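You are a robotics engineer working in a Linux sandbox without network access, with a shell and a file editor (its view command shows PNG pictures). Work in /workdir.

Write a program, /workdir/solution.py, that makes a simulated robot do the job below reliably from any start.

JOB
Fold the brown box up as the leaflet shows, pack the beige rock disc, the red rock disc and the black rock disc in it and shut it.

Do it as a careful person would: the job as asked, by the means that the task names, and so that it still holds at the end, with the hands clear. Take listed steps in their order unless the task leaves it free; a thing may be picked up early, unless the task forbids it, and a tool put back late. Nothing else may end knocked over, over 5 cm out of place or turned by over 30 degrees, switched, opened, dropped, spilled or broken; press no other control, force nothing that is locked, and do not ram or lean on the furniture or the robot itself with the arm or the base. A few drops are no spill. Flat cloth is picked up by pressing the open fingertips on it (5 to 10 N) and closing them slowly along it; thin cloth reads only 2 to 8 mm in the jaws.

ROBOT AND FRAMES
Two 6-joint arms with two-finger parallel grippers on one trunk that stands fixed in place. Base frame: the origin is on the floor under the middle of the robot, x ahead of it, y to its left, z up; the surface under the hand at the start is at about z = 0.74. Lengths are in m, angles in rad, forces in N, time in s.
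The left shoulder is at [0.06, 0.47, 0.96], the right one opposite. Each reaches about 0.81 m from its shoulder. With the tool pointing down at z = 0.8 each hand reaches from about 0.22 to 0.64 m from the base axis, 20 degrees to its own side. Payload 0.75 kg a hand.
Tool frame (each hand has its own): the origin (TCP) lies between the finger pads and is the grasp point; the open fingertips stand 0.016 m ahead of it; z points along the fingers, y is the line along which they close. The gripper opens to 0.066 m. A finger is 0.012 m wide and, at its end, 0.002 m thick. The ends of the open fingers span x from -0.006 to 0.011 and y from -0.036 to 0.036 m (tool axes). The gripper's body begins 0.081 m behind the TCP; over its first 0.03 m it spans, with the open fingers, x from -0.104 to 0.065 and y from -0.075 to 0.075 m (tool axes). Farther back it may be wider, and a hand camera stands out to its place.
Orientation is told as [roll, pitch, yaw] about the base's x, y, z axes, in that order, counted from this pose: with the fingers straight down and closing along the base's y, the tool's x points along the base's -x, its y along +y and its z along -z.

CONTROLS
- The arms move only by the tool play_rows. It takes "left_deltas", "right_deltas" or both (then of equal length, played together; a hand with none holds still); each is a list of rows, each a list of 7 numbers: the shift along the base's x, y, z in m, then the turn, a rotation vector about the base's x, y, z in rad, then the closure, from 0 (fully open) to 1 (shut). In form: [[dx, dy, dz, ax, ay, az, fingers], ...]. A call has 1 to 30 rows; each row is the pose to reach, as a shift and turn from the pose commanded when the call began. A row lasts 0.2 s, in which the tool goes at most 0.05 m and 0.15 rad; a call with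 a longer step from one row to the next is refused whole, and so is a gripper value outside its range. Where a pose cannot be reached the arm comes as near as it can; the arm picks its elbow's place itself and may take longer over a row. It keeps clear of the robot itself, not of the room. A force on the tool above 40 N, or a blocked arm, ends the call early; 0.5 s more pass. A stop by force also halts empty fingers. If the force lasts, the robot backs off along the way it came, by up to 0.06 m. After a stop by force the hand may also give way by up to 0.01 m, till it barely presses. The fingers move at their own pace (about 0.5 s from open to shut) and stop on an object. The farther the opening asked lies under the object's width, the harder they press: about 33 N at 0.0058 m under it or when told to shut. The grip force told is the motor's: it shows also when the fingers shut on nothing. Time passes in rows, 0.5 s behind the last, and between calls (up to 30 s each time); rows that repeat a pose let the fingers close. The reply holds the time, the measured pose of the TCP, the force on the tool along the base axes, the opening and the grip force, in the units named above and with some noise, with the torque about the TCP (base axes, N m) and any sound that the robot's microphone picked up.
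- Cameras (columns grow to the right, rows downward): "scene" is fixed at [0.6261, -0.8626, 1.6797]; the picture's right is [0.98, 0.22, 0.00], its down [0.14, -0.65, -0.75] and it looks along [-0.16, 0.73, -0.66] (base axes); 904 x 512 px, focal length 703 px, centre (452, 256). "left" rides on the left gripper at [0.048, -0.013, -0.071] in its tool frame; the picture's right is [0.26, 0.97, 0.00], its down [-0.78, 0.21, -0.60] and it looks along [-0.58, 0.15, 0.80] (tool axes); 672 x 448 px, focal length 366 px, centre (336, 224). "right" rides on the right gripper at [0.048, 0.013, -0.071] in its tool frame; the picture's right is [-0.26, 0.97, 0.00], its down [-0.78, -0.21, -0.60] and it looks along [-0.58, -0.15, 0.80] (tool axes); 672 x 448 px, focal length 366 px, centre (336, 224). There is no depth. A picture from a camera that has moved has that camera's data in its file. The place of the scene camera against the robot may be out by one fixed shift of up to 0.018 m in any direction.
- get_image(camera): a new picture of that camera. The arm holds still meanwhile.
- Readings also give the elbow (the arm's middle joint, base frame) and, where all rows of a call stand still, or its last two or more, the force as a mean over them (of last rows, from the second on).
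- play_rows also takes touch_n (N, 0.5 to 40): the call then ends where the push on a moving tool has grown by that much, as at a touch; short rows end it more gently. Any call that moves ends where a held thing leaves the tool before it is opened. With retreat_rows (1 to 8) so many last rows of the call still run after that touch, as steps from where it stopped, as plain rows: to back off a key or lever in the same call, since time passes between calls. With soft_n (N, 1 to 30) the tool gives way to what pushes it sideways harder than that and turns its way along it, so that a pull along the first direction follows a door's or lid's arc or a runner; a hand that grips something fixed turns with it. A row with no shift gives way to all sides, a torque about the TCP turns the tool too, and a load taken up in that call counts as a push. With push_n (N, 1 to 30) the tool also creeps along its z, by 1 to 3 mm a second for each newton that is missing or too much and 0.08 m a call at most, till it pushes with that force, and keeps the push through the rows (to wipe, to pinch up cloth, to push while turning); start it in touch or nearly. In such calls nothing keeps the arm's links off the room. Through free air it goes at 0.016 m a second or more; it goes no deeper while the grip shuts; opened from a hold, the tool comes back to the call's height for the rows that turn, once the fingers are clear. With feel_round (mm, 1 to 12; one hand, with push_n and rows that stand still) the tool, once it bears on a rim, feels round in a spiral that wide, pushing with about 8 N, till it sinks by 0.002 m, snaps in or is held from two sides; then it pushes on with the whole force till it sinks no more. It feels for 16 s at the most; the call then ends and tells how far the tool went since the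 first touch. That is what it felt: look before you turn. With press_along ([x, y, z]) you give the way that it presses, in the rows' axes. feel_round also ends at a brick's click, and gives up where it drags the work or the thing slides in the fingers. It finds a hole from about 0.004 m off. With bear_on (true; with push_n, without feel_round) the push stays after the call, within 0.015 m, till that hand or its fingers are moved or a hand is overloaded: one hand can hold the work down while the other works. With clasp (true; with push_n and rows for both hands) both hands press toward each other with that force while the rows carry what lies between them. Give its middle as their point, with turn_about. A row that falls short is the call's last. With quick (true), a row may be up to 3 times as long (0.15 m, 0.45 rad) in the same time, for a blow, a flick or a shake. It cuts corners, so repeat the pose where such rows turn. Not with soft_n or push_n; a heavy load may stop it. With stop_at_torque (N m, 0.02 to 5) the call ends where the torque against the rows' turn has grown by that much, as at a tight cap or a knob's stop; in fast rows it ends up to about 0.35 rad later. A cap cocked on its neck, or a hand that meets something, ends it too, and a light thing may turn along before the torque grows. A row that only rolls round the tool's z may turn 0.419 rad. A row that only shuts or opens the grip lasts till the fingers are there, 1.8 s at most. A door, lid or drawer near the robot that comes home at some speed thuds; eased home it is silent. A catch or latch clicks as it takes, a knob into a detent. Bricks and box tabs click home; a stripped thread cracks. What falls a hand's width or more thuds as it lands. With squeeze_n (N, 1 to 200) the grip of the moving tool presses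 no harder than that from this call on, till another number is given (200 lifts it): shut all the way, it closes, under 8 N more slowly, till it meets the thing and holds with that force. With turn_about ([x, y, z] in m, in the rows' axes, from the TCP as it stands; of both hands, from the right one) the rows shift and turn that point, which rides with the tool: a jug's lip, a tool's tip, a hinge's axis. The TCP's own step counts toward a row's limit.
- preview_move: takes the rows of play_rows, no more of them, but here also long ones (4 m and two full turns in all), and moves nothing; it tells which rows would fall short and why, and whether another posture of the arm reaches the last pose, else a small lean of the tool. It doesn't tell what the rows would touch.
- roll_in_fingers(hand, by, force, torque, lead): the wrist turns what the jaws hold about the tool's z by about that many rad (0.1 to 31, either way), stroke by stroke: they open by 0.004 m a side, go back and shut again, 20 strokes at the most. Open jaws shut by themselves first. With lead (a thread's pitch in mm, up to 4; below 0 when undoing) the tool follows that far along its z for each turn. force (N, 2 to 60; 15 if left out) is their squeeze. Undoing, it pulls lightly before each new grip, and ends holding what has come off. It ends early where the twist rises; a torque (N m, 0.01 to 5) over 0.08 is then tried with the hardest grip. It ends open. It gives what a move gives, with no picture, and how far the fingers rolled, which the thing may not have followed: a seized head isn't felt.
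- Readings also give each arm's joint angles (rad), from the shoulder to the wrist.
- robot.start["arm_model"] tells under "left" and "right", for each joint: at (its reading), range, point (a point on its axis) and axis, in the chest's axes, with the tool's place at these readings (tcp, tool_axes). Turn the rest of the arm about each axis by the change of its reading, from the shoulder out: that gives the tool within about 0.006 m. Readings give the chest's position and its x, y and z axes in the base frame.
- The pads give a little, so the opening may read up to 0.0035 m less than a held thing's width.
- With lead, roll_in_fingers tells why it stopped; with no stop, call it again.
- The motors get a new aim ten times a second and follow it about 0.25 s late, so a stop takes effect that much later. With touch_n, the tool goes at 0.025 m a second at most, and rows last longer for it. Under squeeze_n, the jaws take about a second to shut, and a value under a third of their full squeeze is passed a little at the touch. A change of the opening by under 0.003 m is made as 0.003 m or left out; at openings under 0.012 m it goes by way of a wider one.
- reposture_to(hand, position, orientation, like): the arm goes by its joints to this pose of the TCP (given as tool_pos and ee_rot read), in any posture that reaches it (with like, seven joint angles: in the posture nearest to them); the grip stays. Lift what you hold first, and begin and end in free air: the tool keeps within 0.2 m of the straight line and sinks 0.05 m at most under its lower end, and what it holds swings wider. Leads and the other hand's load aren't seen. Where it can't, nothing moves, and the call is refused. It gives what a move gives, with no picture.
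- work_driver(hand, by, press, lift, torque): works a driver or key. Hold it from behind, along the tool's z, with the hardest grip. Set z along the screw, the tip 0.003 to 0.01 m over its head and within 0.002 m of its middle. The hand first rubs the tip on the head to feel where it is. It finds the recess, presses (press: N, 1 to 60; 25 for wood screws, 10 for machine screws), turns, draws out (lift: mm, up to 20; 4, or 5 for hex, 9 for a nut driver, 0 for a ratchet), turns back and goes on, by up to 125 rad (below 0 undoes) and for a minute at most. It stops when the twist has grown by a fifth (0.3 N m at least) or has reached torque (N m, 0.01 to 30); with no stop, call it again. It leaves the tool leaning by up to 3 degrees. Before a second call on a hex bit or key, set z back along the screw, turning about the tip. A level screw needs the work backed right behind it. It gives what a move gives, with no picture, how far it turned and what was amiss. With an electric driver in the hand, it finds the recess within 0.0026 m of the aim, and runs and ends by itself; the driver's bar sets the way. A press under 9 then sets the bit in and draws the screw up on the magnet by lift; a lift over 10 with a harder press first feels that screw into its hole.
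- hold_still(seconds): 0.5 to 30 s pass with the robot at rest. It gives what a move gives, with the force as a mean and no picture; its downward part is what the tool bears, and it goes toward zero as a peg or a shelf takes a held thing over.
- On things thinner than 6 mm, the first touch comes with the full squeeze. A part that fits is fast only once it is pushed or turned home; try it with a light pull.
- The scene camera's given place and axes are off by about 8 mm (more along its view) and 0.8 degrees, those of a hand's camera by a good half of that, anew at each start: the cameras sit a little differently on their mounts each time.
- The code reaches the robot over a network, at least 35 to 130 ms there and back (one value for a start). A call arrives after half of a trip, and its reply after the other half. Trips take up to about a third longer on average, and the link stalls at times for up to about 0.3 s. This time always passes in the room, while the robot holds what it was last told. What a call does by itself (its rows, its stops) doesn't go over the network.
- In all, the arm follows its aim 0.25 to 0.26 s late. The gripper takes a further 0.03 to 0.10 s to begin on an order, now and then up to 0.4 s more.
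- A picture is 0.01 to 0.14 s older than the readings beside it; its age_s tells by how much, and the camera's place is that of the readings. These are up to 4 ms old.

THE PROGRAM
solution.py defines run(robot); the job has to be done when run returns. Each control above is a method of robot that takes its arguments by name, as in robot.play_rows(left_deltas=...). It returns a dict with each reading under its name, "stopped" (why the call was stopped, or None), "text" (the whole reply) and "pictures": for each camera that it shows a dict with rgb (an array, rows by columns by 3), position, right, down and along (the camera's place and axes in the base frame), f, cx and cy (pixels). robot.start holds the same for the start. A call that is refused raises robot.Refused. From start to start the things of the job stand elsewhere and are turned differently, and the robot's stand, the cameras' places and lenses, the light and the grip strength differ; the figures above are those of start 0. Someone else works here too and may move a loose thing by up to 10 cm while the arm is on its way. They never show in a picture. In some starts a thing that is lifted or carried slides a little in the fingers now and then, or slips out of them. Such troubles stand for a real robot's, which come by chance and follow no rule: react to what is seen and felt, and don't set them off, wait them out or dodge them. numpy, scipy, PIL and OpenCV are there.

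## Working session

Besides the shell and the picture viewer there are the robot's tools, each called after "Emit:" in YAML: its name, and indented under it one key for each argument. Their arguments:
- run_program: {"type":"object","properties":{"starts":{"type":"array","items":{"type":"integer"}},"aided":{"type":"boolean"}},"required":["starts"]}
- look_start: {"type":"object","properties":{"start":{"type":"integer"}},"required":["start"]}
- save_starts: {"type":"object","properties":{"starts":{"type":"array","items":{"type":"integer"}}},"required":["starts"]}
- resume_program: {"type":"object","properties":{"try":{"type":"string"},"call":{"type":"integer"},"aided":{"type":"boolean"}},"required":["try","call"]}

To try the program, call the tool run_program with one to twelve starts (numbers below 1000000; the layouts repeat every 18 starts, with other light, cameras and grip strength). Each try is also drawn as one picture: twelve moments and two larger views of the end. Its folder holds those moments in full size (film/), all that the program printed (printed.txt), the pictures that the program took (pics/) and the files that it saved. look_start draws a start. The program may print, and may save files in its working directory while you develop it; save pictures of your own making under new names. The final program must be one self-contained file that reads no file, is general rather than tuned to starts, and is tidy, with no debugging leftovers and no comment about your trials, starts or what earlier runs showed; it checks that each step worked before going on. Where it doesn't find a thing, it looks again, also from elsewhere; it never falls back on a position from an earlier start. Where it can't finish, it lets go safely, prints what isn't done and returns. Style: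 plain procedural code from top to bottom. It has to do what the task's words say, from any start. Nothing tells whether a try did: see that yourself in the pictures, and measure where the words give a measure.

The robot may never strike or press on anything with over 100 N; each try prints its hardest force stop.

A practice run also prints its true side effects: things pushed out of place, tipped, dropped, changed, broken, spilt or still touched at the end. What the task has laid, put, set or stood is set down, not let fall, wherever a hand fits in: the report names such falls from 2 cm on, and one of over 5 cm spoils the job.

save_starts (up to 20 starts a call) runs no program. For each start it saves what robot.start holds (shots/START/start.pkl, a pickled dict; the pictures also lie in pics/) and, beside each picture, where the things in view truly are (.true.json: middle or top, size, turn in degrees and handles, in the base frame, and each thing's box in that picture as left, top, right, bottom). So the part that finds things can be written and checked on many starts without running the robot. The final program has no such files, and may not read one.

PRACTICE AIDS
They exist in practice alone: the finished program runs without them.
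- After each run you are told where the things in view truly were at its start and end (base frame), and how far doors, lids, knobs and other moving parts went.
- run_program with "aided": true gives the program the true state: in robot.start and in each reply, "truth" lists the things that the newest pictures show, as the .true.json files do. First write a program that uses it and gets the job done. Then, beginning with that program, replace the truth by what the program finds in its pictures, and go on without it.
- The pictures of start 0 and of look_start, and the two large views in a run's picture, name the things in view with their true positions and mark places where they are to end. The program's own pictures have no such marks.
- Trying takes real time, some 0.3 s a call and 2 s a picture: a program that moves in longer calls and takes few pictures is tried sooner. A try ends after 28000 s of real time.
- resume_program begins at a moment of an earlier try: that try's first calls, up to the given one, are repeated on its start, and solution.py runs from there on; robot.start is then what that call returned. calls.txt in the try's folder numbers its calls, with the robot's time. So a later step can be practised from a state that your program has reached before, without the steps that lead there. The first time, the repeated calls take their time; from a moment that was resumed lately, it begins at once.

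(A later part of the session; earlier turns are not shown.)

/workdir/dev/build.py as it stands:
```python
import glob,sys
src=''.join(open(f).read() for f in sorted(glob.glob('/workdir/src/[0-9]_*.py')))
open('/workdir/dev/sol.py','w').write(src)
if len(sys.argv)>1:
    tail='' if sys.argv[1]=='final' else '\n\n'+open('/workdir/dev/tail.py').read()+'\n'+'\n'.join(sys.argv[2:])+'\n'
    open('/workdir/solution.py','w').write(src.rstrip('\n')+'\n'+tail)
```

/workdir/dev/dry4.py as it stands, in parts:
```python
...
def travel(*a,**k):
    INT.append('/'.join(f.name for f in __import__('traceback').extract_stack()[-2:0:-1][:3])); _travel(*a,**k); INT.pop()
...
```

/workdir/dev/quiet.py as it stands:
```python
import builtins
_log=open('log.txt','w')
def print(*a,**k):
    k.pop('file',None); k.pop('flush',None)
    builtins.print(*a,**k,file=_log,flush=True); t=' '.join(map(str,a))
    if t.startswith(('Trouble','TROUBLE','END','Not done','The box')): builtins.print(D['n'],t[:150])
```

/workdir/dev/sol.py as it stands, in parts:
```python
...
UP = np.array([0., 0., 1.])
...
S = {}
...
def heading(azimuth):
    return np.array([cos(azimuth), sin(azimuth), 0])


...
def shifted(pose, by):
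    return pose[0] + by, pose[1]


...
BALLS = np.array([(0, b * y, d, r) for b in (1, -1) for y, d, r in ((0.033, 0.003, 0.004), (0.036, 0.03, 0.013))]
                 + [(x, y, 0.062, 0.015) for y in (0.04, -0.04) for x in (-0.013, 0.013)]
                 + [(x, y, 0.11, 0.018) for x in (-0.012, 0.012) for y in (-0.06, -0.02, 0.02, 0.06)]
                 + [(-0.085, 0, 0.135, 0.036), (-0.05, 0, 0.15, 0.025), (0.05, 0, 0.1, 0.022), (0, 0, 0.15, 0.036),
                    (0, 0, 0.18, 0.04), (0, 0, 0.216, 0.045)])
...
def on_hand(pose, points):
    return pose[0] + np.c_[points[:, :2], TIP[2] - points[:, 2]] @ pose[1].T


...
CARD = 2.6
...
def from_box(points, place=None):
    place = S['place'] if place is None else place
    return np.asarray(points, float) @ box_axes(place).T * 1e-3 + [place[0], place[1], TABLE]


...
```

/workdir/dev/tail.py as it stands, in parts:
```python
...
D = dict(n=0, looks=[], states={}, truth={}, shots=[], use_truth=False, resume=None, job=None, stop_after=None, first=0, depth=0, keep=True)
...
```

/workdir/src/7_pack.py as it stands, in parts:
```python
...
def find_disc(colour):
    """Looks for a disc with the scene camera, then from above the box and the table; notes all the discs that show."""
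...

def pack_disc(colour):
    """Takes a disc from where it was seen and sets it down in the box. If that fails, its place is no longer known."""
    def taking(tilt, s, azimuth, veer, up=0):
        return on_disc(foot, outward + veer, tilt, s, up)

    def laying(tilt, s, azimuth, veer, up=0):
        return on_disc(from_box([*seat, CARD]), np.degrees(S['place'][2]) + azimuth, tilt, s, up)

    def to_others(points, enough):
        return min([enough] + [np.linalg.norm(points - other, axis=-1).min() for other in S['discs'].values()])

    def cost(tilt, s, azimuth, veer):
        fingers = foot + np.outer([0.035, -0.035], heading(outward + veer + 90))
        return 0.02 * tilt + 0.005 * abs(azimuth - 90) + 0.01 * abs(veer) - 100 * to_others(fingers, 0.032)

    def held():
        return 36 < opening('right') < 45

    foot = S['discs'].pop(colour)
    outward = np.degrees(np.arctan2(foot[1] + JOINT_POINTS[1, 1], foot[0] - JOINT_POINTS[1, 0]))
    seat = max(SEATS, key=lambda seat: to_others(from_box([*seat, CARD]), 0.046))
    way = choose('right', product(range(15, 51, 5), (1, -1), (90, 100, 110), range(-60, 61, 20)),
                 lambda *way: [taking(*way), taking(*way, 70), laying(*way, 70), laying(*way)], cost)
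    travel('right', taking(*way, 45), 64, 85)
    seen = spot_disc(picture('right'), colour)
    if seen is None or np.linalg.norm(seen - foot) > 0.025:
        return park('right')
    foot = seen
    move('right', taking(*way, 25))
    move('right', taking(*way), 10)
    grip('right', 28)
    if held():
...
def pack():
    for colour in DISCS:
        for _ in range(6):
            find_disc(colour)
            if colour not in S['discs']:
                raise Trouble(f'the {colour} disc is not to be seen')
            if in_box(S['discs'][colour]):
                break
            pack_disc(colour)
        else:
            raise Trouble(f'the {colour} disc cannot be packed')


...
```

```bash
cd /workdir; ls runs/127_start204/pics | grep right | grep png | tr '\n' ' '; sed -n '229,300p' runs/127_start204/log.txt | grep -v "scene (" | cut -c1-200; sed -n 1,75p src/3_sight.py
```

```text
000_right.png 033_right.png 036_right.png 038_right.png 042_right.png 044_right.png 046_right.png 049_right.png 418_right.png 422_right.png 426_right.png 430_right.png 434_right.png 438_right.png 447_right.png 451_right.png 455_right.png 459_right.png 463_right.png 467_right.png 476_right.png 480_right.png 484_right.png 488_right.png 492_right.png 496_right.png 505_right.png 509_right.png 513_right.png 517_right.png 521_right.png 525_right.png 534_right.png 538_right.png 550_right.png 553_right.png 565_right.png 568_right.png 580_right.png 496 t=1050 pack()
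497 t=1050 pack_disc('beige',)
      spot beige right None
501 t=1060 pack_disc('beige',)
      spot beige right (array([569.,  23., 744.]), array([256.3,  23.5,   4. ]), array([11.,  0.]))
      grip right 40.3 [-0.9  1.3  3.2]
    509 look moved [-0.2  0.1 -0.1] err [ 7.6 -0.7 -0.4]  cpu 0.5
      spot beige scene None
513 t=1079 overlook('right', [0.327, 0.11, 0.74], 0.3)
      spot beige right (array([290.3, 148.3, 744. ]), array([-49.1,  19.2,   4. ]), array([7.3, 1.3]))
      spot red right None
      spot black right None
      spot beige scene None
516 t=1082 pack_disc('red',)
      spot red right (array([597., -52., 744.]), array([313.6, -32. ,   4. ]), array([10., -0.]))
      grip right 40.3 [3.1 1.4 2.9]
    524 look moved [ 0.1 -0.1  0.1] err [ 7.8 -0.8 -0.2]  cpu 0.4
      spot beige scene None
      spot red scene None
528 t=1100 overlook('right', [0.327, 0.11, 0.74], 0.3)
      spot beige right (array([290.3, 148.3, 744. ]), array([-49.2,  19.3,   4. ]), array([7.3, 1.3]))
      spot red right (array([376., 107., 744.]), array([45.9, 18.1,  4. ]), array([8., 1.]))
      spot black right None
      spot beige scene None
      spot red scene None
531 t=1104 pack_disc('black',)
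      spot black right (array([ 624.3, -126.6,  744. ]), array([369.6, -88.7,   4. ]), array([ 8.3, -0.6]))
      grip right 40.3 [-0.3  0.6  2. ]
    539 look moved [-0.2 -0.2 -0. ] err [ 7.6 -0.9 -0.3]  cpu 0.5
      spot beige scene None
      spot red scene None
      spot black scene None
543 t=1123 overlook('right', [0.327, 0.11, 0.74], 0.3)
      spot beige right (array([288.6, 150. , 744. ]), array([-51.5,  20.2,   4. ]), array([5.6, 3. ]))
      spot red right (array([381.6, 105.2, 744. ]), array([51.8, 19. ,  4. ]), array([7.6, 1.2]))
      spot black right (array([329.2, 119.6, 744. ]), array([-1.7,  9.9,  4. ]), array([7.2, 1.6]))
    547 look moved [-0.1  0.6 -0. ] err [ 7.7 -0.7 -0.2]  cpu 0.5
547 t=1126 shut()
565 t=1177 overlook('left', [0.326, 0.11, 0.74], np.float64(0.2571622292937703))
    568 look moved [2.2 3.2 1.2] err [ 8.1 -1.  -0.4] lid 96(-4), back 87, flap 84(+3), right back ear 89(-5), right wing 89(+3) cpu 8.5 [0.97, 0.64, 0.97, 0.97, 0.97]
The box is folded, packed and shut.
END calls 569 t 1190.9
# ---------------------------------------------------------------- seeing the box

def make_edges(step=4.):
    """Points on the cut edges: panel, place, outward normal and direction on the flat blank."""
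    rows = []
    for index, (name, (_, _, _, outline)) in enumerate(PANELS.items()):
        others = [p[3].astype('f4') for other, p in PANELS.items() if other != name]
        for ring in [outline] + (SLOTS if name == 'base' else []):
            for a, b in zip(ring, np.roll(ring, -1, 0)):
                n, d = int(np.linalg.norm(b - a) / step), unit(b - a)
                for u in (np.arange(n) + 0.5) / n if n > 1 else []:
                    p, normal = a + (b - a) * u, np.array([d[1], -d[0]])
                    hinge = any(cv2.pointPolygonTest(o, tuple(p + 0.7 * normal), False) >= 0 for o in others)
                    rows.append(np.r_[index, p, 0, normal, 0, d, 0, not hinge])
    return np.array(rows)


def make_raster():
    """Which panel covers each square mm of the flat blank."""
    raster = np.full((2 * RASTER_CENTRE,) * 2, 255, np.uint8)
    for index, (_, _, _, outline) in enumerate(PANELS.values()):
        cv2.fillPoly(raster, [np.round(outline + RASTER_CENTRE).astype('i4')], index)
    return raster


RASTER_CENTRE = 260
EDGES, RASTER = make_edges(), make_raster()


def table_colour(pic, maps):
    """The colour of the table for a picture's camera. It is the greenest wide surface in front of the robot."""
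    red, warm, bright = (from_above(pic, m)[60:175, 75:225] for m in maps)
    lit, known = (warm > 0) & (bright > 70), S['green'].get(pic['name'], [9, 0, 1])
    if lit.sum() > 300:
        green = lit & (red < np.percentile(red[lit], 10) + 0.04)
        colour = [np.median(m[green]) for m in (red, warm, bright)]
        if colour[0] - known[0] < (0.04 if green.sum() > 0.2 * (bright > 0).sum() else -0.05):
            S['green'][pic['name']] = known = colour
    return known


def prepared(shot, name):
    """Adds colour maps, measured against the green table so that light and colour cast drop out."""
    pic = dict(shot, name=name, told=(np.array(shot['position'], float),
                                      Rotation.from_matrix(np.array([shot['right'], shot['down'], shot['along']]).T).as_matrix()))
    rgb = cv2.GaussianBlur(shot['rgb'].astype('f4'), (0, 0), 0.7) + 6
    red, warm, bright = np.log(rgb[..., 0] / rgb[..., 1]), np.log(rgb[..., 1] / rgb[..., 2]), rgb.mean(2)
    red0, warm0, bright0 = table_colour(pic, (red, warm, bright))
    red, warm, bright = red - red0, warm - warm0, bright / bright0
    table = (red - 0.5 * warm < 0.085) & (red < 0.12) & (warm > -0.1) & (bright > 0.3)
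    card = (red > 0.2) & (red + warm > 0.3) & (bright > 0.25)
    slope = np.hypot(*np.gradient(np.log(bright)))
    ridge = cv2.GaussianBlur(slope, (0, 0), 0.6 if name == 'scene' else 1.5)
    return dict(pic, red=red, warm=warm, bright=bright, table=table.astype('f4'), card=card.astype('f4'),
                ridge=ridge / (ridge + 0.05))


def camera(pic, calibration=None):
    """True position and axes of a picture's camera."""
    x = S['calibration'][pic['name']] if calibration is None else calibration
    if pic['name'] == 'scene':
        return pic['told'][0] + x[:3], from_rotvec(x[3:]) @ pic['told'][1]
    p0, R0 = forward(pic['name'], pic['joints'])[:2]
    p, R = forward(pic['name'], pic['joints'] + x[:6])[:2]
    return p + R @ (R0.T @ (pic['told'][0] - p0) + x[6:9]), R @ from_rotvec(x[9:]) @ R0.T @ pic['told'][1]


def project(pic, cam, points):
    Q = (points - cam[0]) @ cam[1]
    return Q[..., :2] / np.maximum(Q[..., 2:], 0.01) * pic['f'] + [pic['cx'] - 0.5, pic['cy'] - 0.5]


def sample(image, pixels):
    pixels = pixels.astype('f4').reshape(len(pixels), -1, 2)
    return cv2.remap(image, pixels[..., 0], pixels[..., 1], cv2.INTER_LINEAR)
```

```bash
cd /workdir; python3 - <<'EOF'
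import cv2,numpy as np
ims=[cv2.imread('runs/127_start204/pics/%s.png'%n) for n in ('418_right','538_right','550_right','553_right')]
cv2.imwrite('v.png',np.vstack([np.hstack(ims[:2]),np.hstack(ims[2:])]))
EOF
sed -n 75,260p src/3_sight.py
```

```text
    return cv2.remap(image, pixels[..., 0], pixels[..., 1], cv2.INTER_LINEAR)


def silhouette(pic, cam, place, frames):
    mask = np.zeros(pic['red'].shape, np.uint8)

    def fill(name, ring, z, value):
        points = from_box(np.c_[ring, np.full(len(ring), z)] @ frames[name][0].T + frames[name][1], place)
        cv2.fillPoly(mask, [np.round(np.clip(project(pic, cam, points), -4000, 4000) * 8).astype('i4')], value, shift=3)

    for name, panel in PANELS.items():
        for z in (HALF, 0, -HALF):
            fill(name, panel[3], z, 1)
        for slot in SLOTS if name == 'base' else []:
            fill(name, slot, 0, 0)
    return mask


def carried(index, points, frames, shift=1):
    """Points (or, without shift, directions) of the flat blank, carried to the box frame by their panels."""
    index = index.astype(int)
    R, t = (np.array([frames[name][k] for name in NAMES]) for k in (0, 1))
    return np.einsum('nij,nj->ni', R[index], points) + shift * t[index]


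def edges(pic, cam, place, folds):
    """The edge points in view: panel, place on the blank, pixel, outward direction, and whether no card lies behind."""
    frames, index, panel = folded(folds), EDGES[:, 0].astype(int), np.arange(len(NAMES))
    R, t = (np.array([frames[name][k] for name in NAMES]) for k in (0, 1))
    eye = np.einsum('kji,kj->ki', R, (cam[0] - from_box([0, 0, 0], place)) @ box_axes(place) * 1e3 - t)
    view = eye[index] - EDGES[:, 1:4]
    face, cut_shows = np.sign(view[:, 2]), (view * EDGES[:, 4:7]).sum(1) > 0
    points = EDGES[:, 1:4] + UP * (HALF * face * np.where(cut_shows, -1, 1))[:, None]
    spots, ahead = (carried(index, points + k * EDGES[:, 7:10], frames) for k in (0, 1))
    world = from_box(spots, place)
    pixels = project(pic, cam, world)
    normal = (project(pic, cam, from_box(ahead, place)) - pixels)[:, ::-1] * [-1, 1] * face[:, None]
    normal /= np.linalg.norm(normal, axis=1)[:, None] + 1e-9
    covered = sample(silhouette(pic, cam, place, frames), pixels[:, None] + normal[:, None] * np.array([[-2], [2.2], [3.5]])) > 0
    free = covered[:, 0] & ~covered[:, 1:].any(1)
    rays = np.einsum('kji,nkj->nki', R, spots[:, None] - t) - eye
    share = -eye[:, 2] / rays[..., 2]
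    cells = np.clip(eye[:, :2] + share[..., None] * rays[..., :2] + RASTER_CENTRE, 0, len(RASTER) - 1).astype(int)
    hidden = (RASTER[cells[..., 1], cells[..., 0]] == panel) & (share > 0) & (share < 1) & (panel != index[:, None])
    inner = covered.all(1) & ~hidden.any(1) & (EDGES[:, 10] > 0) & (R[index, 2, 2] < 0.95)
    points[inner & cut_shows, 2] = 0
    pixels = project(pic, cam, from_box(carried(index, points, frames), place))
    keep = (free | inner) & ((world - cam[0]) @ cam[1][:, 2] > 0.03)
    return index[keep], points[keep], pixels[keep], normal[keep], free[keep]


def matched(pic, cam, place, folds, reach):
    """Edge points, each with the line across the picture on which an edge of its kind really shows near it."""
    index, points, pixels, normal, free = edges(pic, cam, place, folds)
    if not len(index):
        return index, points, normal, index
    s, rows = np.arange(-reach - 2.5, reach + 2.6, 0.5), np.arange(len(index))
    red, card, table, ridge = (sample(pic[k], pixels[:, None] + normal[:, None] * s[:, None])
                               for k in ('red', 'card', 'table', 'ridge'))
    rim = (red[:, 3:-7] - red[:, 7:-3]) * (red[:, :-10] - red[:, 10:] > 0.15) * (card[:, :-10] > 0.5) * (table[:, 10:] > 0.5)
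    crest = (ridge[:, 5:-5] > np.maximum(ridge[:, 4:-6], ridge[:, 6:-4])) & (np.minimum(card[:, :-10], card[:, 10:]) > 0.5)
    strength = np.where(free[:, None], rim, crest * (ridge[:, 5:-5] - 0.35)) * (1 - 0.3 * abs(s[5:-5]) / (reach + 3))
    first = np.argmax(strength, 1)
    window = red[rows[:, None], first[:, None] + np.arange(11)]
    share = np.clip((window - window[:, -1:]) / np.maximum(window[:, :1] - window[:, -1:], 1e-3), 0, 1)
    level = (pixels * normal).sum(1) + s[first] + np.where(free, 0.5 * (share.sum(1) - 0.5), 2.5)
    good = strength[rows, first] > 0.05
    return index[good], points[good], normal[good], level[good]


def agreement(pic, cam, place, folds):
    """Each edge point's panel, and its vote: 1 where the picture shows it, -1 where it shows otherwise, 0 if hidden."""
    index, _, pixels, normal, free = edges(pic, cam, place, folds)
    if not len(index):
        return np.zeros((2, 0))
    card, table, ridge = (sample(pic[k], pixels[:, None] + normal[:, None] * np.array([[-2.5], [0], [2.5]]))
                          for k in ('card', 'table', 'ridge'))
    return np.array([index, np.where(free, card[:, 0] * table[:, 2] - table[:, 0] - card[:, 2],
                                     card[:, 0] * card[:, 2] * np.clip(4 * (ridge[:, 1] - 0.35), -1, 1) - table.max(1))])


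def misfit(pic, cam, place, frames, match):
    index, points, normal, level = match
    return (project(pic, cam, from_box(carried(index, points, frames), place)) * normal).sum(1) - level


def descend(residuals, x, prior, spread, tolerance, rounds=3):
    """Robust Gauss-Newton steps; returns the parameters, their information matrix and the residuals."""
    for _ in range(rounds):
        r = residuals(x)
        J = np.array([(residuals(x + d) - r) for d in np.diag(spread * 1e-3)]).T / (spread * 1e-3)
        weight = 1 / (1 + (r / tolerance) ** 2)
        information = J.T @ (J * weight[:, None])
        x = x - np.linalg.solve(information + np.diag(spread ** -2.), J.T @ (weight * r) + (x - prior) / spread ** 2)
    return x, information, residuals(x)


def place_camera(pic):
    """Where a camera must stand to see the flat blank as it does, with the information matrix; None if unclear."""
    cam, frames = camera(pic), folded({})
    _, _, pixels, normal, _ = edges(pic, cam, S['place'], {})
    if len(pixels) < 60:
        return None
    nods = np.radians(np.arange(-9, 9.1, 0.75))
    turns = from_rotvec([(a, b, c) for a in nods for b in nods for c in nods[::4]])
    centre, score = [pic['cx'] - 0.5, pic['cy'] - 0.5], 0
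    for side in (-1, 1):
        rays = np.c_[(pixels + 6 * side * normal - centre) / pic['f'], np.ones(len(pixels))][::2] @ turns
        score -= side * sample(pic['card'] - pic['table'], rays[..., :2] / rays[..., 2:] * pic['f'] + centre).sum(1)
    first, x = cam[1] @ turns[np.argmax(score)], np.zeros(6)

    def moved(x):
        return cam[0] + x[:3], from_rotvec(x[3:]) @ first

    for reach in (12, 8, 5, 3, 2, 2):
        match = matched(pic, moved(x), S['place'], {}, reach)
        if len(match[0]) < 60:
            return None
        x, information, r = descend(lambda x: misfit(pic, moved(x), S['place'], frames, match), x, x,
                                    np.repeat([0.01, 0.03], 3) / np.sqrt(reach), 0.3 * reach)
    return (moved(x), information) if np.median(abs(r)) < 0.5 else None


def calibrate(pics):
    """Finds the joints' offsets, the cameras' true places and the blank's place from pictures of the flat blank."""
    views = []
    for pic in pics:
        found = place_camera(pic)
        if found:
            doubt = np.linalg.inv(found[1]) + np.diag(np.repeat([0.0004, 0.0015], 3) ** 2)
            views.append((pic, found[0], np.linalg.cholesky(np.linalg.inv(doubt)).T))
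    if any(sum(view[0]['name'] == name for view in views) < n for name, n in (('left', 4), ('right', 4), ('scene', 1))):
        raise Trouble('too few clear views of the blank')
    spread = np.r_[[0.03, 0.015, 0.02, 0.05, 0.03, 0.04, 0.004, 0.004, 0.004, 0.007, 0.007, 0.002] * 2,
                   [0.02] * 3, [0.015] * 3, 1, 1, 1]
    origin = from_box([0, 0, 0])

    def parts(x):
        return {'left': x[:12], 'right': x[12:24], 'scene': x[24:30]}

    def residuals(x):
        Q, out = turn(UP, x[32]), []
        for pic, seen, weight in views:
            p, R = camera(pic, parts(x)[pic['name']])
            out.append(weight @ np.r_[(p - origin - [x[30], x[31], 0]) @ Q + origin - seen[0], to_rotvec(Q.T @ R @ seen[1].T)])
        return np.r_[np.concatenate(out), x / spread]

    x = least_squares(residuals, np.zeros(33), loss='soft_l1', f_scale=2, x_scale=spread).x
    if np.sqrt(np.mean(residuals(x)[:-33] ** 2)) > 2.5:
        raise Trouble('the views of the blank do not agree')
    S['calibration'], S['place'] = parts(x), S['place'] + x[30:]


MAP_CORNER, MAP_CELL, MAP_SIZE = np.array([0., -0.5]), 0.004, (225, 300)


def from_above(pic, image, height=0., fineness=1):
    """A picture's map laid out on a level over the table, with rows along the base's x."""
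    cells = np.moveaxis(np.indices(np.multiply(MAP_SIZE, fineness)), 0, -1) * MAP_CELL / fineness + MAP_CORNER
    return sample(image.astype('f4'), project(pic, camera(pic), np.dstack([cells, np.full(cells.shape[:2], TABLE + height)])))


def footprint(names, place):
    """The cells of the map that some panels of the flat blank cover."""
    mask = np.zeros(MAP_SIZE, np.uint8)
    for name in names:
        ring = PANELS[name][3]
        cells = (from_box(np.c_[ring, np.zeros(len(ring))], place)[:, :2] - MAP_CORNER) / MAP_CELL
        cv2.fillPoly(mask, [np.round(cells[:, ::-1] * 8).astype('i4')], 1, shift=3)
    return mask > 0


def search_box(pic, yaws):
    """Looks for the box, folded as it is, all over the table; returns how well it fits (1 at best) and its place."""
    seen, found = from_above(pic, pic['card'] - pic['table']), []
    centre = np.round((S['place'][:2] - MAP_CORNER) / MAP_CELL)
    for yaw in np.radians(yaws):
        shape = silhouette(pic, camera(pic), np.r_[centre * MAP_CELL + MAP_CORNER, yaw], folded(S['folds']))
        inside = cv2.getRectSubPix(from_above(pic, shape), (181, 181), centre[::-1].tolist())
        around = cv2.dilate(inside, np.ones((11, 11))) - inside
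        score = cv2.filter2D(seen, -1, inside / inside.sum() - around / around.sum(), borderType=cv2.BORDER_CONSTANT) / 2
        found.append((score.max(), *(np.unravel_index(score.argmax(), MAP_SIZE) * np.array(MAP_CELL) + MAP_CORNER), yaw))
    score, *place = max(found)
    return score, np.array(place)
```

View /workdir/v.png

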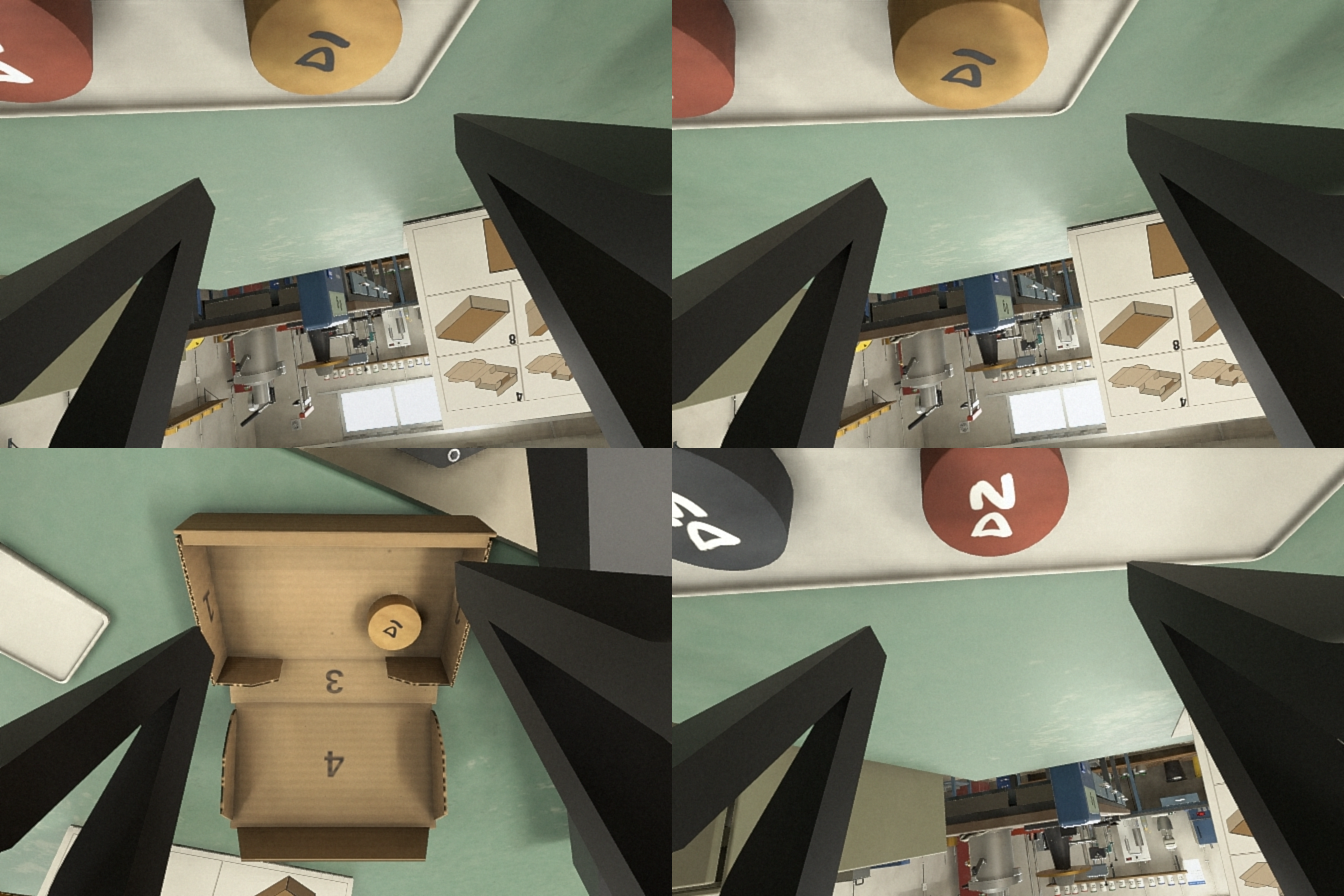

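```bash
cd /workdir; python3 - <<'EOF'
p='src/7_pack.py'; s=open(p).read()
s=s.replace('''def pack_disc(colour):
    """Takes a disc from where it was seen and sets it down in the box. If that fails, its place is no longer known."""
''','''def pack_disc(colour, distance):
    """Looks at a disc again from a distance, takes it and sets it down in the box. If that fails, its place is no longer known."""
''')
s=s.replace('''    def to_others(points, enough):
        return min([enough] + [np.linalg.norm(points - other, axis=-1).min() for other in S['discs'].values()])

    def cost(tilt, s, azimuth, veer):
        fingers = foot + np.outer([0.035, -0.035], heading(outward + veer + 90))
        return 0.02 * tilt + 0.005 * abs(azimuth - 90) + 0.01 * abs(veer) - 100 * to_others(fingers, 0.032)
''','''    def viewing(*way):
        return shifted(taking(*way, 5), -distance * taking(*way)[1][:, 2])

    def to_others(points, radii, enough):
        return min([enough] + [(np.linalg.norm(points - other, axis=-1) - radii).min() for other in S['discs'].values()])

    def cost(tilt, s, azimuth, veer):
        free = to_others(on_hand(taking(tilt, s, azimuth, veer), BALLS) - UP * 0.009, BALLS[:, 3], 0.03)
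        return 0.02 * tilt + 0.005 * abs(azimuth - 90) + 0.01 * abs(veer) - 100 * free
''')
s=s.replace("to_others(from_box([*seat, CARD]), 0.046))","to_others(from_box([*seat, CARD]), 0, 0.046))")
s=s.replace("lambda *way: [taking(*way), taking(*way, 70), laying(*way, 70), laying(*way)], cost)\n    travel('right', taking(*way, 45), 64, 85)",
            "lambda *way: [viewing(*way), taking(*way), taking(*way, 70), laying(*way, 70), laying(*way)], cost)\n    travel('right', viewing(*way), 64, 85)")
s=s.replace('''        for _ in range(6):
            find_disc(colour)''','''        for distance in (0.055, 0.055, 0.07, 0.085, 0.06, 0.1):
            find_disc(colour)''')
s=s.replace("            pack_disc(colour)\n","            pack_disc(colour, distance)\n")
open(p,'w').write(s)
EOF
cat > dev/x4a.py <<'EOF'
D['resume']=('127_start204',380); D['first']=6; D['stop_after']=7
_choose=choose
def choose(*a,**k):
    w=_choose(*a,**k); print('   way',w); return w
EOF
cat dev/dry4.py | head -80; python3 dev/build.py dev "$(cat dev/x4a.py)"
```

```text
from dry2 import *
import sol
F=pickle.load(open('/workdir/dev/fields.pkl','rb')); L=pickle.load(open('/workdir/dev/lay.pkl','rb'))
REST={'roll_wing':{'back':42,'lid':29},'tuck_wing':{}}
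def look(expected={},free=True,others=()):
    S['folds'].update(expected)
    if free and OVER: sol.overlook('left', from_box([0, 0.7 * max(box_height() - 50, 0), 0]), 0.22 + 0.0008 * box_height())
sol.look=look; sol.picture=lambda n:n; sol.map_table=lambda p:None
def spot(pic,c): 
    return None if c in S['discs'] and in_box(S['discs'][c]) and pic=='scene' else S['discs'][c] if c in S['discs'] and in_box(S['discs'][c]) else np.r_[L[K]['discs'][('beige','red','black').index(c)][:2],0.744]
sol.spot_disc=spot
_travel=sol.travel; _drive=sol.drive; LOG={}; INT=[]
def drive(paths,squeeze=None):
    if INT:
        (h,path),=paths.items(); fine=[S['aim'][h]]
        for p in path: fine+=between(fine[-1],p[:2],0.012)
        key=(h,INT[-1]); v=np.array([clearance(fine),clearance(fine,0),clearance(fine[:1],0),clearance(fine[-1:],0),clearance(fine[-1:])])
        if v[1]<10: LOG.setdefault(key,[]).append((K,v))
    _drive(paths,squeeze)
def travel(*a,**k):
    INT.append('/'.join(f.name for f in __import__('traceback').extract_stack()[-2:0:-1][:3])); _travel(*a,**k); INT.pop()
sol.travel=travel; sol.drive=drive
OVER='over' in sys.argv
for K in [int(a) for a in sys.argv[1:] if a.isdigit()] or range(18):
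    rb=fresh(L[K]['box']); S['top']=(F[K][0]>0).astype('u1'); S['things']=(F[K][1]<0).astype('u1'); out=[]
    for title,step,*_ in STEPS[1:]:
        S['thingr']=40 if step is pack else 8.5
        try: step()
        except Trouble as e: out.append('    TROUBLE %s %s'%(title,e)); INT.clear(); break
        finally: out+=['    %s %s'%(k,v) for k,v in worst(rb,0.2).items()]; rb.log=[]
    print(K,'sim',round(rb.t),'calls',rb.n); print('\n'.join(out),end='\n'*bool(out))
np.set_printoptions(precision=0)
for key,v in LOG.items():
    w=min(v,key=lambda kv:kv[1][1]); print(key,len(v),'worst',w,'body',round(min(x[1][0] for x in v)))
```

Emit:
resume_program:
  try: "127_start204"
  call: 380
  aided: true

```text
start 204: the program ran to its end; ended at 874 s after 47 calls; force stops 0; side effects: none; picture: runs/128_start204/film.png
truly, at the start (base frame, m): brown box middle [0.382, 0.221, 0.741], turned -46.0 degrees; rock disc middle [0.558, 0.023, 0.753], turned -174.0 degrees; brown box inside top [0.383, 0.222, 0.743], turned -46.0 degrees; rock disc middle [0.587, -0.052, 0.753], turned -159.0 degrees; rock disc middle [0.616, -0.126, 0.753], turned -144.0 degrees; brown box back wall middle [0.442, 0.278, 0.741], turned to -0.0 degrees (shut 90.0, open 0.0); brown box lid middle [0.498, 0.332, 0.741], turned to -0.0 degrees (shut 90.0, open 0.0); brown box left back ear middle [0.36, 0.363, 0.741], turned to 0.0 degrees (shut 90.0, open 0.0); brown box left lid wing middle [0.425, 0.412, 0.741], turned to 0.0 degrees (shut 90.0, open 0.0); brown box right back ear middle [0.523, 0.193, 0.741], turned to 0.0 degrees (shut 90.0, open 0.0); brown box left side middle [0.3, 0.306, 0.741], turned to 0.0 degrees (shut 90.0, open 0.0); brown box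 right lid wing middle [0.575, 0.256, 0.741], turned to 0.0 degrees (shut 90.0, open 0.0); brown box lid flap middle [0.551, 0.383, 0.741], turned to 0.0 degrees (shut 90.0, open 0.0); brown box right side middle [0.464, 0.135, 0.741], turned to 0.0 degrees (shut 90.0, open 0.0); brown box right front ear middle [0.402, 0.076, 0.741], turned to -0.0 degrees (shut 90.0, open 0.0); brown box front wall middle [0.322, 0.163, 0.741], turned to -0.0 degrees (shut 90.0, open 0.0)
truly, at the end (base frame, m): brown box middle [0.321, 0.111, 0.741], turned -25.0 degrees; rock disc middle [0.282, 0.153, 0.752], turned -143.0 degrees; brown box inside top [0.322, 0.112, 0.743], turned -25.0 degrees; rock disc middle [0.374, 0.109, 0.752], turned -131.0 degrees; rock disc middle [0.324, 0.119, 0.752], turned -109.0 degrees; brown box wall top middle [0.296, 0.057, 0.785], turned to 89.3 degrees (shut 90.0, open 0.0); brown box front wall middle [0.295, 0.054, 0.763], turned to 89.3 degrees (shut 90.0, open 0.0); brown box left side middle [0.234, 0.151, 0.763], turned to 91.5 degrees (shut 90.0, open 0.0); brown box right side middle [0.409, 0.07, 0.763], turned to 89.0 degrees (shut 90.0, open 0.0); brown box left back ear middle [0.28, 0.194, 0.762], turned to 89.3 degrees (shut 90.0, open 0.0); brown box right back ear middle [0.412, 0.134, 0.763], turned to 86.9 degrees (shut 90.0, open 0.0); brown box lid flap middle [0.395, 0.273, 0.851], turned to 60.7 degrees (shut 90.0, open 0.0); brown box back wall middle [0.355, 0.185, 0.748], turned to 18.6 degrees (shut 90.0, open 0.0); brown box lid middle [0.38, 0.24, 0.795], turned to 26.0 degrees (shut 90.0, open 0.0); brown box left lid wing middle [0.293, 0.27, 0.808], turned to 90.0 degrees (shut 90.0, open 0.0); brown box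 right lid wing middle [0.46, 0.194, 0.808], turned to 90.9 degrees (shut 90.0, open 0.0)
truly, parts that move: brown box back wall turns from 90 (shut) to 0 (open) degrees: -0 at the start, -0.4 to 44.1 on the way, 18.6 at the end; brown box lid turns from 90 (shut) to 0 (open) degrees: -0 at the start, -0 to 62.1 on the way, 26 at the end; brown box left back ear turns from 90 (shut) to 0 (open) degrees: 0 at the start, -59.1 to 153.2 on the way, 89.3 at the end; brown box left lid wing turns from 90 (shut) to 0 (open) degrees: 0 at the start, -0.6 to 131.3 on the way, 90 at the end; brown box right back ear turns from 90 (shut) to 0 (open) degrees: 0 at the start, -43.7 to 153.6 on the way, 86.9 at the end; brown box left side turns from 90 (shut) to 0 (open) degrees: 0 at the start, 0 to 156.5 on the way, 91.5 at the end; brown box right lid wing turns from 90 (shut) to 0 (open) degrees: 0 at the start, -0.2 to 117.2 on the way, 90.9 at the end; brown box lid flap turns from 90 (shut) to 0 (open) degrees: 0 at the start, -16.3 to 108.7 on the way, 60.7 at the end
beige right (array([564.,  21., 744.]), array([252.6,  19.7,   4. ]), array([ 6., -2.]))
      grip right 40.3 [-1.4  2.7  2.2]
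    391 look moved [-0.1  0.1  0. ] err [ 7.7 -0.7 -0.3] left wing 90, flap 61 cpu 0.4
      spot beige scene None
      spot red scene (array([593., -55., 744.]), array([311.2, -36.9,   4. ]), array([ 6., -3.]))
      spot black scene (array([ 622., -131.,  744.]), array([369.6, -93.5,   4. ]), array([ 6., -5.]))
395 t=826 overlook('right', [0.327, 0.11, 0.74], 0.3)
      spot beige right (array([290. , 153.4, 744. ]), array([-51.6,  23.7,   4. ]), array([7. , 1.4]))
      spot red right None
      spot black right None
      spot beige scene None
      spot red scene (array([593., -55., 744.]), array([311.2, -36.9,   4. ]), array([ 6., -3.]))
      spot black scene (array([ 622., -131.,  744.]), array([369.6, -93.5,   4. ]), array([ 6., -5.]))
398 t=829 pack_disc('red', 0.055)
   way (30, 1, 90, 0)
      spot red right (array([593., -53., 744.]), array([310.3, -35.1,   4. ]), array([ 6., -1.]))
      grip right 40.3 [-0.8 -0.   2.1]
    406 look moved [ 0.  -0.1  0.1] err [ 7.7 -0.8 -0.2]  cpu 0.5
      spot beige scene None
      spot red scene None
      spot black scene (array([ 621.7, -131.8,  744. ]), array([369.5, -94.5,   4. ]), array([ 5.7, -5.8]))
410 t=848 overlook('right', [0.327, 0.11, 0.74], 0.3)
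      spot beige right (array([290. , 152.6, 744. ]), array([-51.3,  23.1,   4. ]), array([7. , 0.6]))
      spot red right (array([379., 110., 744.]), array([47.4, 22.1,  4. ]), array([8., 1.]))
      spot black right None
      spot beige scene None
      spot red scene None
      spot black scene (array([ 622. , -130.6,  744. ]), array([369.2, -93.4,   4. ]), array([ 6. , -4.6]))
413 t=851 pack_disc('black', 0.055)
   way (20, 1, 90, 0)
      spot black right (array([ 621., -127.,  744.]), array([366.8, -90.5,   4. ]), array([ 5., -1.]))
      grip right 40.3 [1.  1.2 2. ]
    421 look moved [-0.   0.  -0.1] err [ 7.7 -0.8 -0.3]  cpu 0.4
      spot beige scene None
      spot red scene None
      spot black scene None
425 t=871 overlook('right', [0.327, 0.11, 0.74], 0.3)
      spot beige right (array([289.8, 153.8, 744. ]), array([-52.,  24.,   4.]), array([6.8, 1.8]))
      spot red right (array([381.2, 109.6, 744. ]), array([49.6, 22.7,  4. ]), array([7.2, 0.6]))
      spot black right (array([331.7, 121.5, 744. ]), array([-0.3, 12.6,  4. ]), array([7.7, 2.5]))
The box is folded, packed and shut.
END calls 427 t 874.1
```

```bash
cd /workdir/dev; python3 build.py; nproc; for g in "0 1 2 3 4" "5 6 7 8 9" "10 11 12 13" "14 15 16 17"; do (timeout 560 python3 dry4.py $g > "dry_${g// /_}.txt" 2>&1 &) ; done; sleep 100; while pgrep -f dry4.py >/dev/null; do sleep 5; done; cat dry_*.txt | cut -c1-200; rm dry_*.txt; cd ..; python3 dev/build.py dev "$(cat dev/quiet.py)"
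```

```text
2
0 sim 674 calls 238
1 sim 651 calls 233
2 sim 661 calls 237
3 sim 658 calls 233
4 sim 668 calls 237
('left', 'bite_side/stand_side/fold_sides') 10 worst (1, array([ 45.,   5., 255.,   5.,  45.])) body 45
('right', 'hold/pin_blank/stand_side') 5 worst (0, array([ 28.,  10., 450.,  10.,  28.])) body 28
('left', 'crease_side/fold_sides') 10 worst (3, array([45.,  7., 41.,  7., 45.])) body 45
('left', 'hold/hold_floor/raise_front') 5 worst (0, array([ 9.,  9., 56.,  9.,  9.])) body 9
('right', 'hold/fold_lid') 5 worst (0, array([ 4.,  4., 45.,  4.,  4.])) body 4
10 sim 666 calls 237
11 sim 658 calls 233
12 sim 666 calls 237
13 sim 655 calls 233
('left', 'bite_side/stand_side/fold_sides') 8 worst (10, array([ 45.,   5., 257.,   5.,  45.])) body 45
('right', 'hold/pin_blank/stand_side') 4 worst (10, array([ 28.,  10., 450.,  10.,  28.])) body 28
('left', 'crease_side/fold_sides') 8 worst (11, array([45.,  7., 41.,  7., 45.])) body 45
('left', 'hold/hold_floor/raise_front') 4 worst (10, array([ 9.,  9., 56.,  9.,  9.])) body 9
('right', 'hold/fold_lid') 4 worst (10, array([ 4.,  4., 45.,  4.,  4.])) body 4
14 sim 666 calls 237
15 sim 664 calls 237
16 sim 660 calls 237
17 sim 657 calls 236
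('left', 'bite_side/stand_side/fold_sides') 8 worst (17, array([ 45.,   5., 258.,   5.,  45.])) body 45
('right', 'hold/pin_blank/stand_side') 4 worst (17, array([ 28.,  10., 447.,  10.,  28.])) body 28
('left', 'crease_side/fold_sides') 8 worst (15, array([45.,  7., 37.,  7., 45.])) body 45
('left', 'hold/hold_floor/raise_front') 4 worst (14, array([ 9.,  9., 56.,  9.,  9.])) body 9
('right', 'hold/fold_lid') 4 worst (14, array([ 4.,  4., 45.,  4.,  4.])) body 4
5 sim 650 calls 233
6 sim 690 calls 244
7 sim 666 calls 233
8 sim 673 calls 238
9 sim 668 calls 237
('left', 'bite_side/stand_side/fold_sides') 10 worst (6, array([ 45.,   5., 254.,   5.,  45.])) body 45
('right', 'hold/pin_blank/stand_side') 5 worst (6, array([ 28.,  10., 460.,  10.,  28.])) body 28
('left', 'crease_side/fold_sides') 10 worst (7, array([45.,  7., 41.,  7., 45.])) body 45
('left', 'hold/hold_floor/raise_front') 5 worst (6, array([ 9.,  9., 56.,  9.,  9.])) body 9
('right', 'hold/fold_lid') 5 worst (5, array([ 4.,  4., 45.,  4.,  4.])) body 4
('left', 'carry/settle/fold_lid') 1 worst (6, array([41.,  7., 20., 35., 41.])) body 41
```

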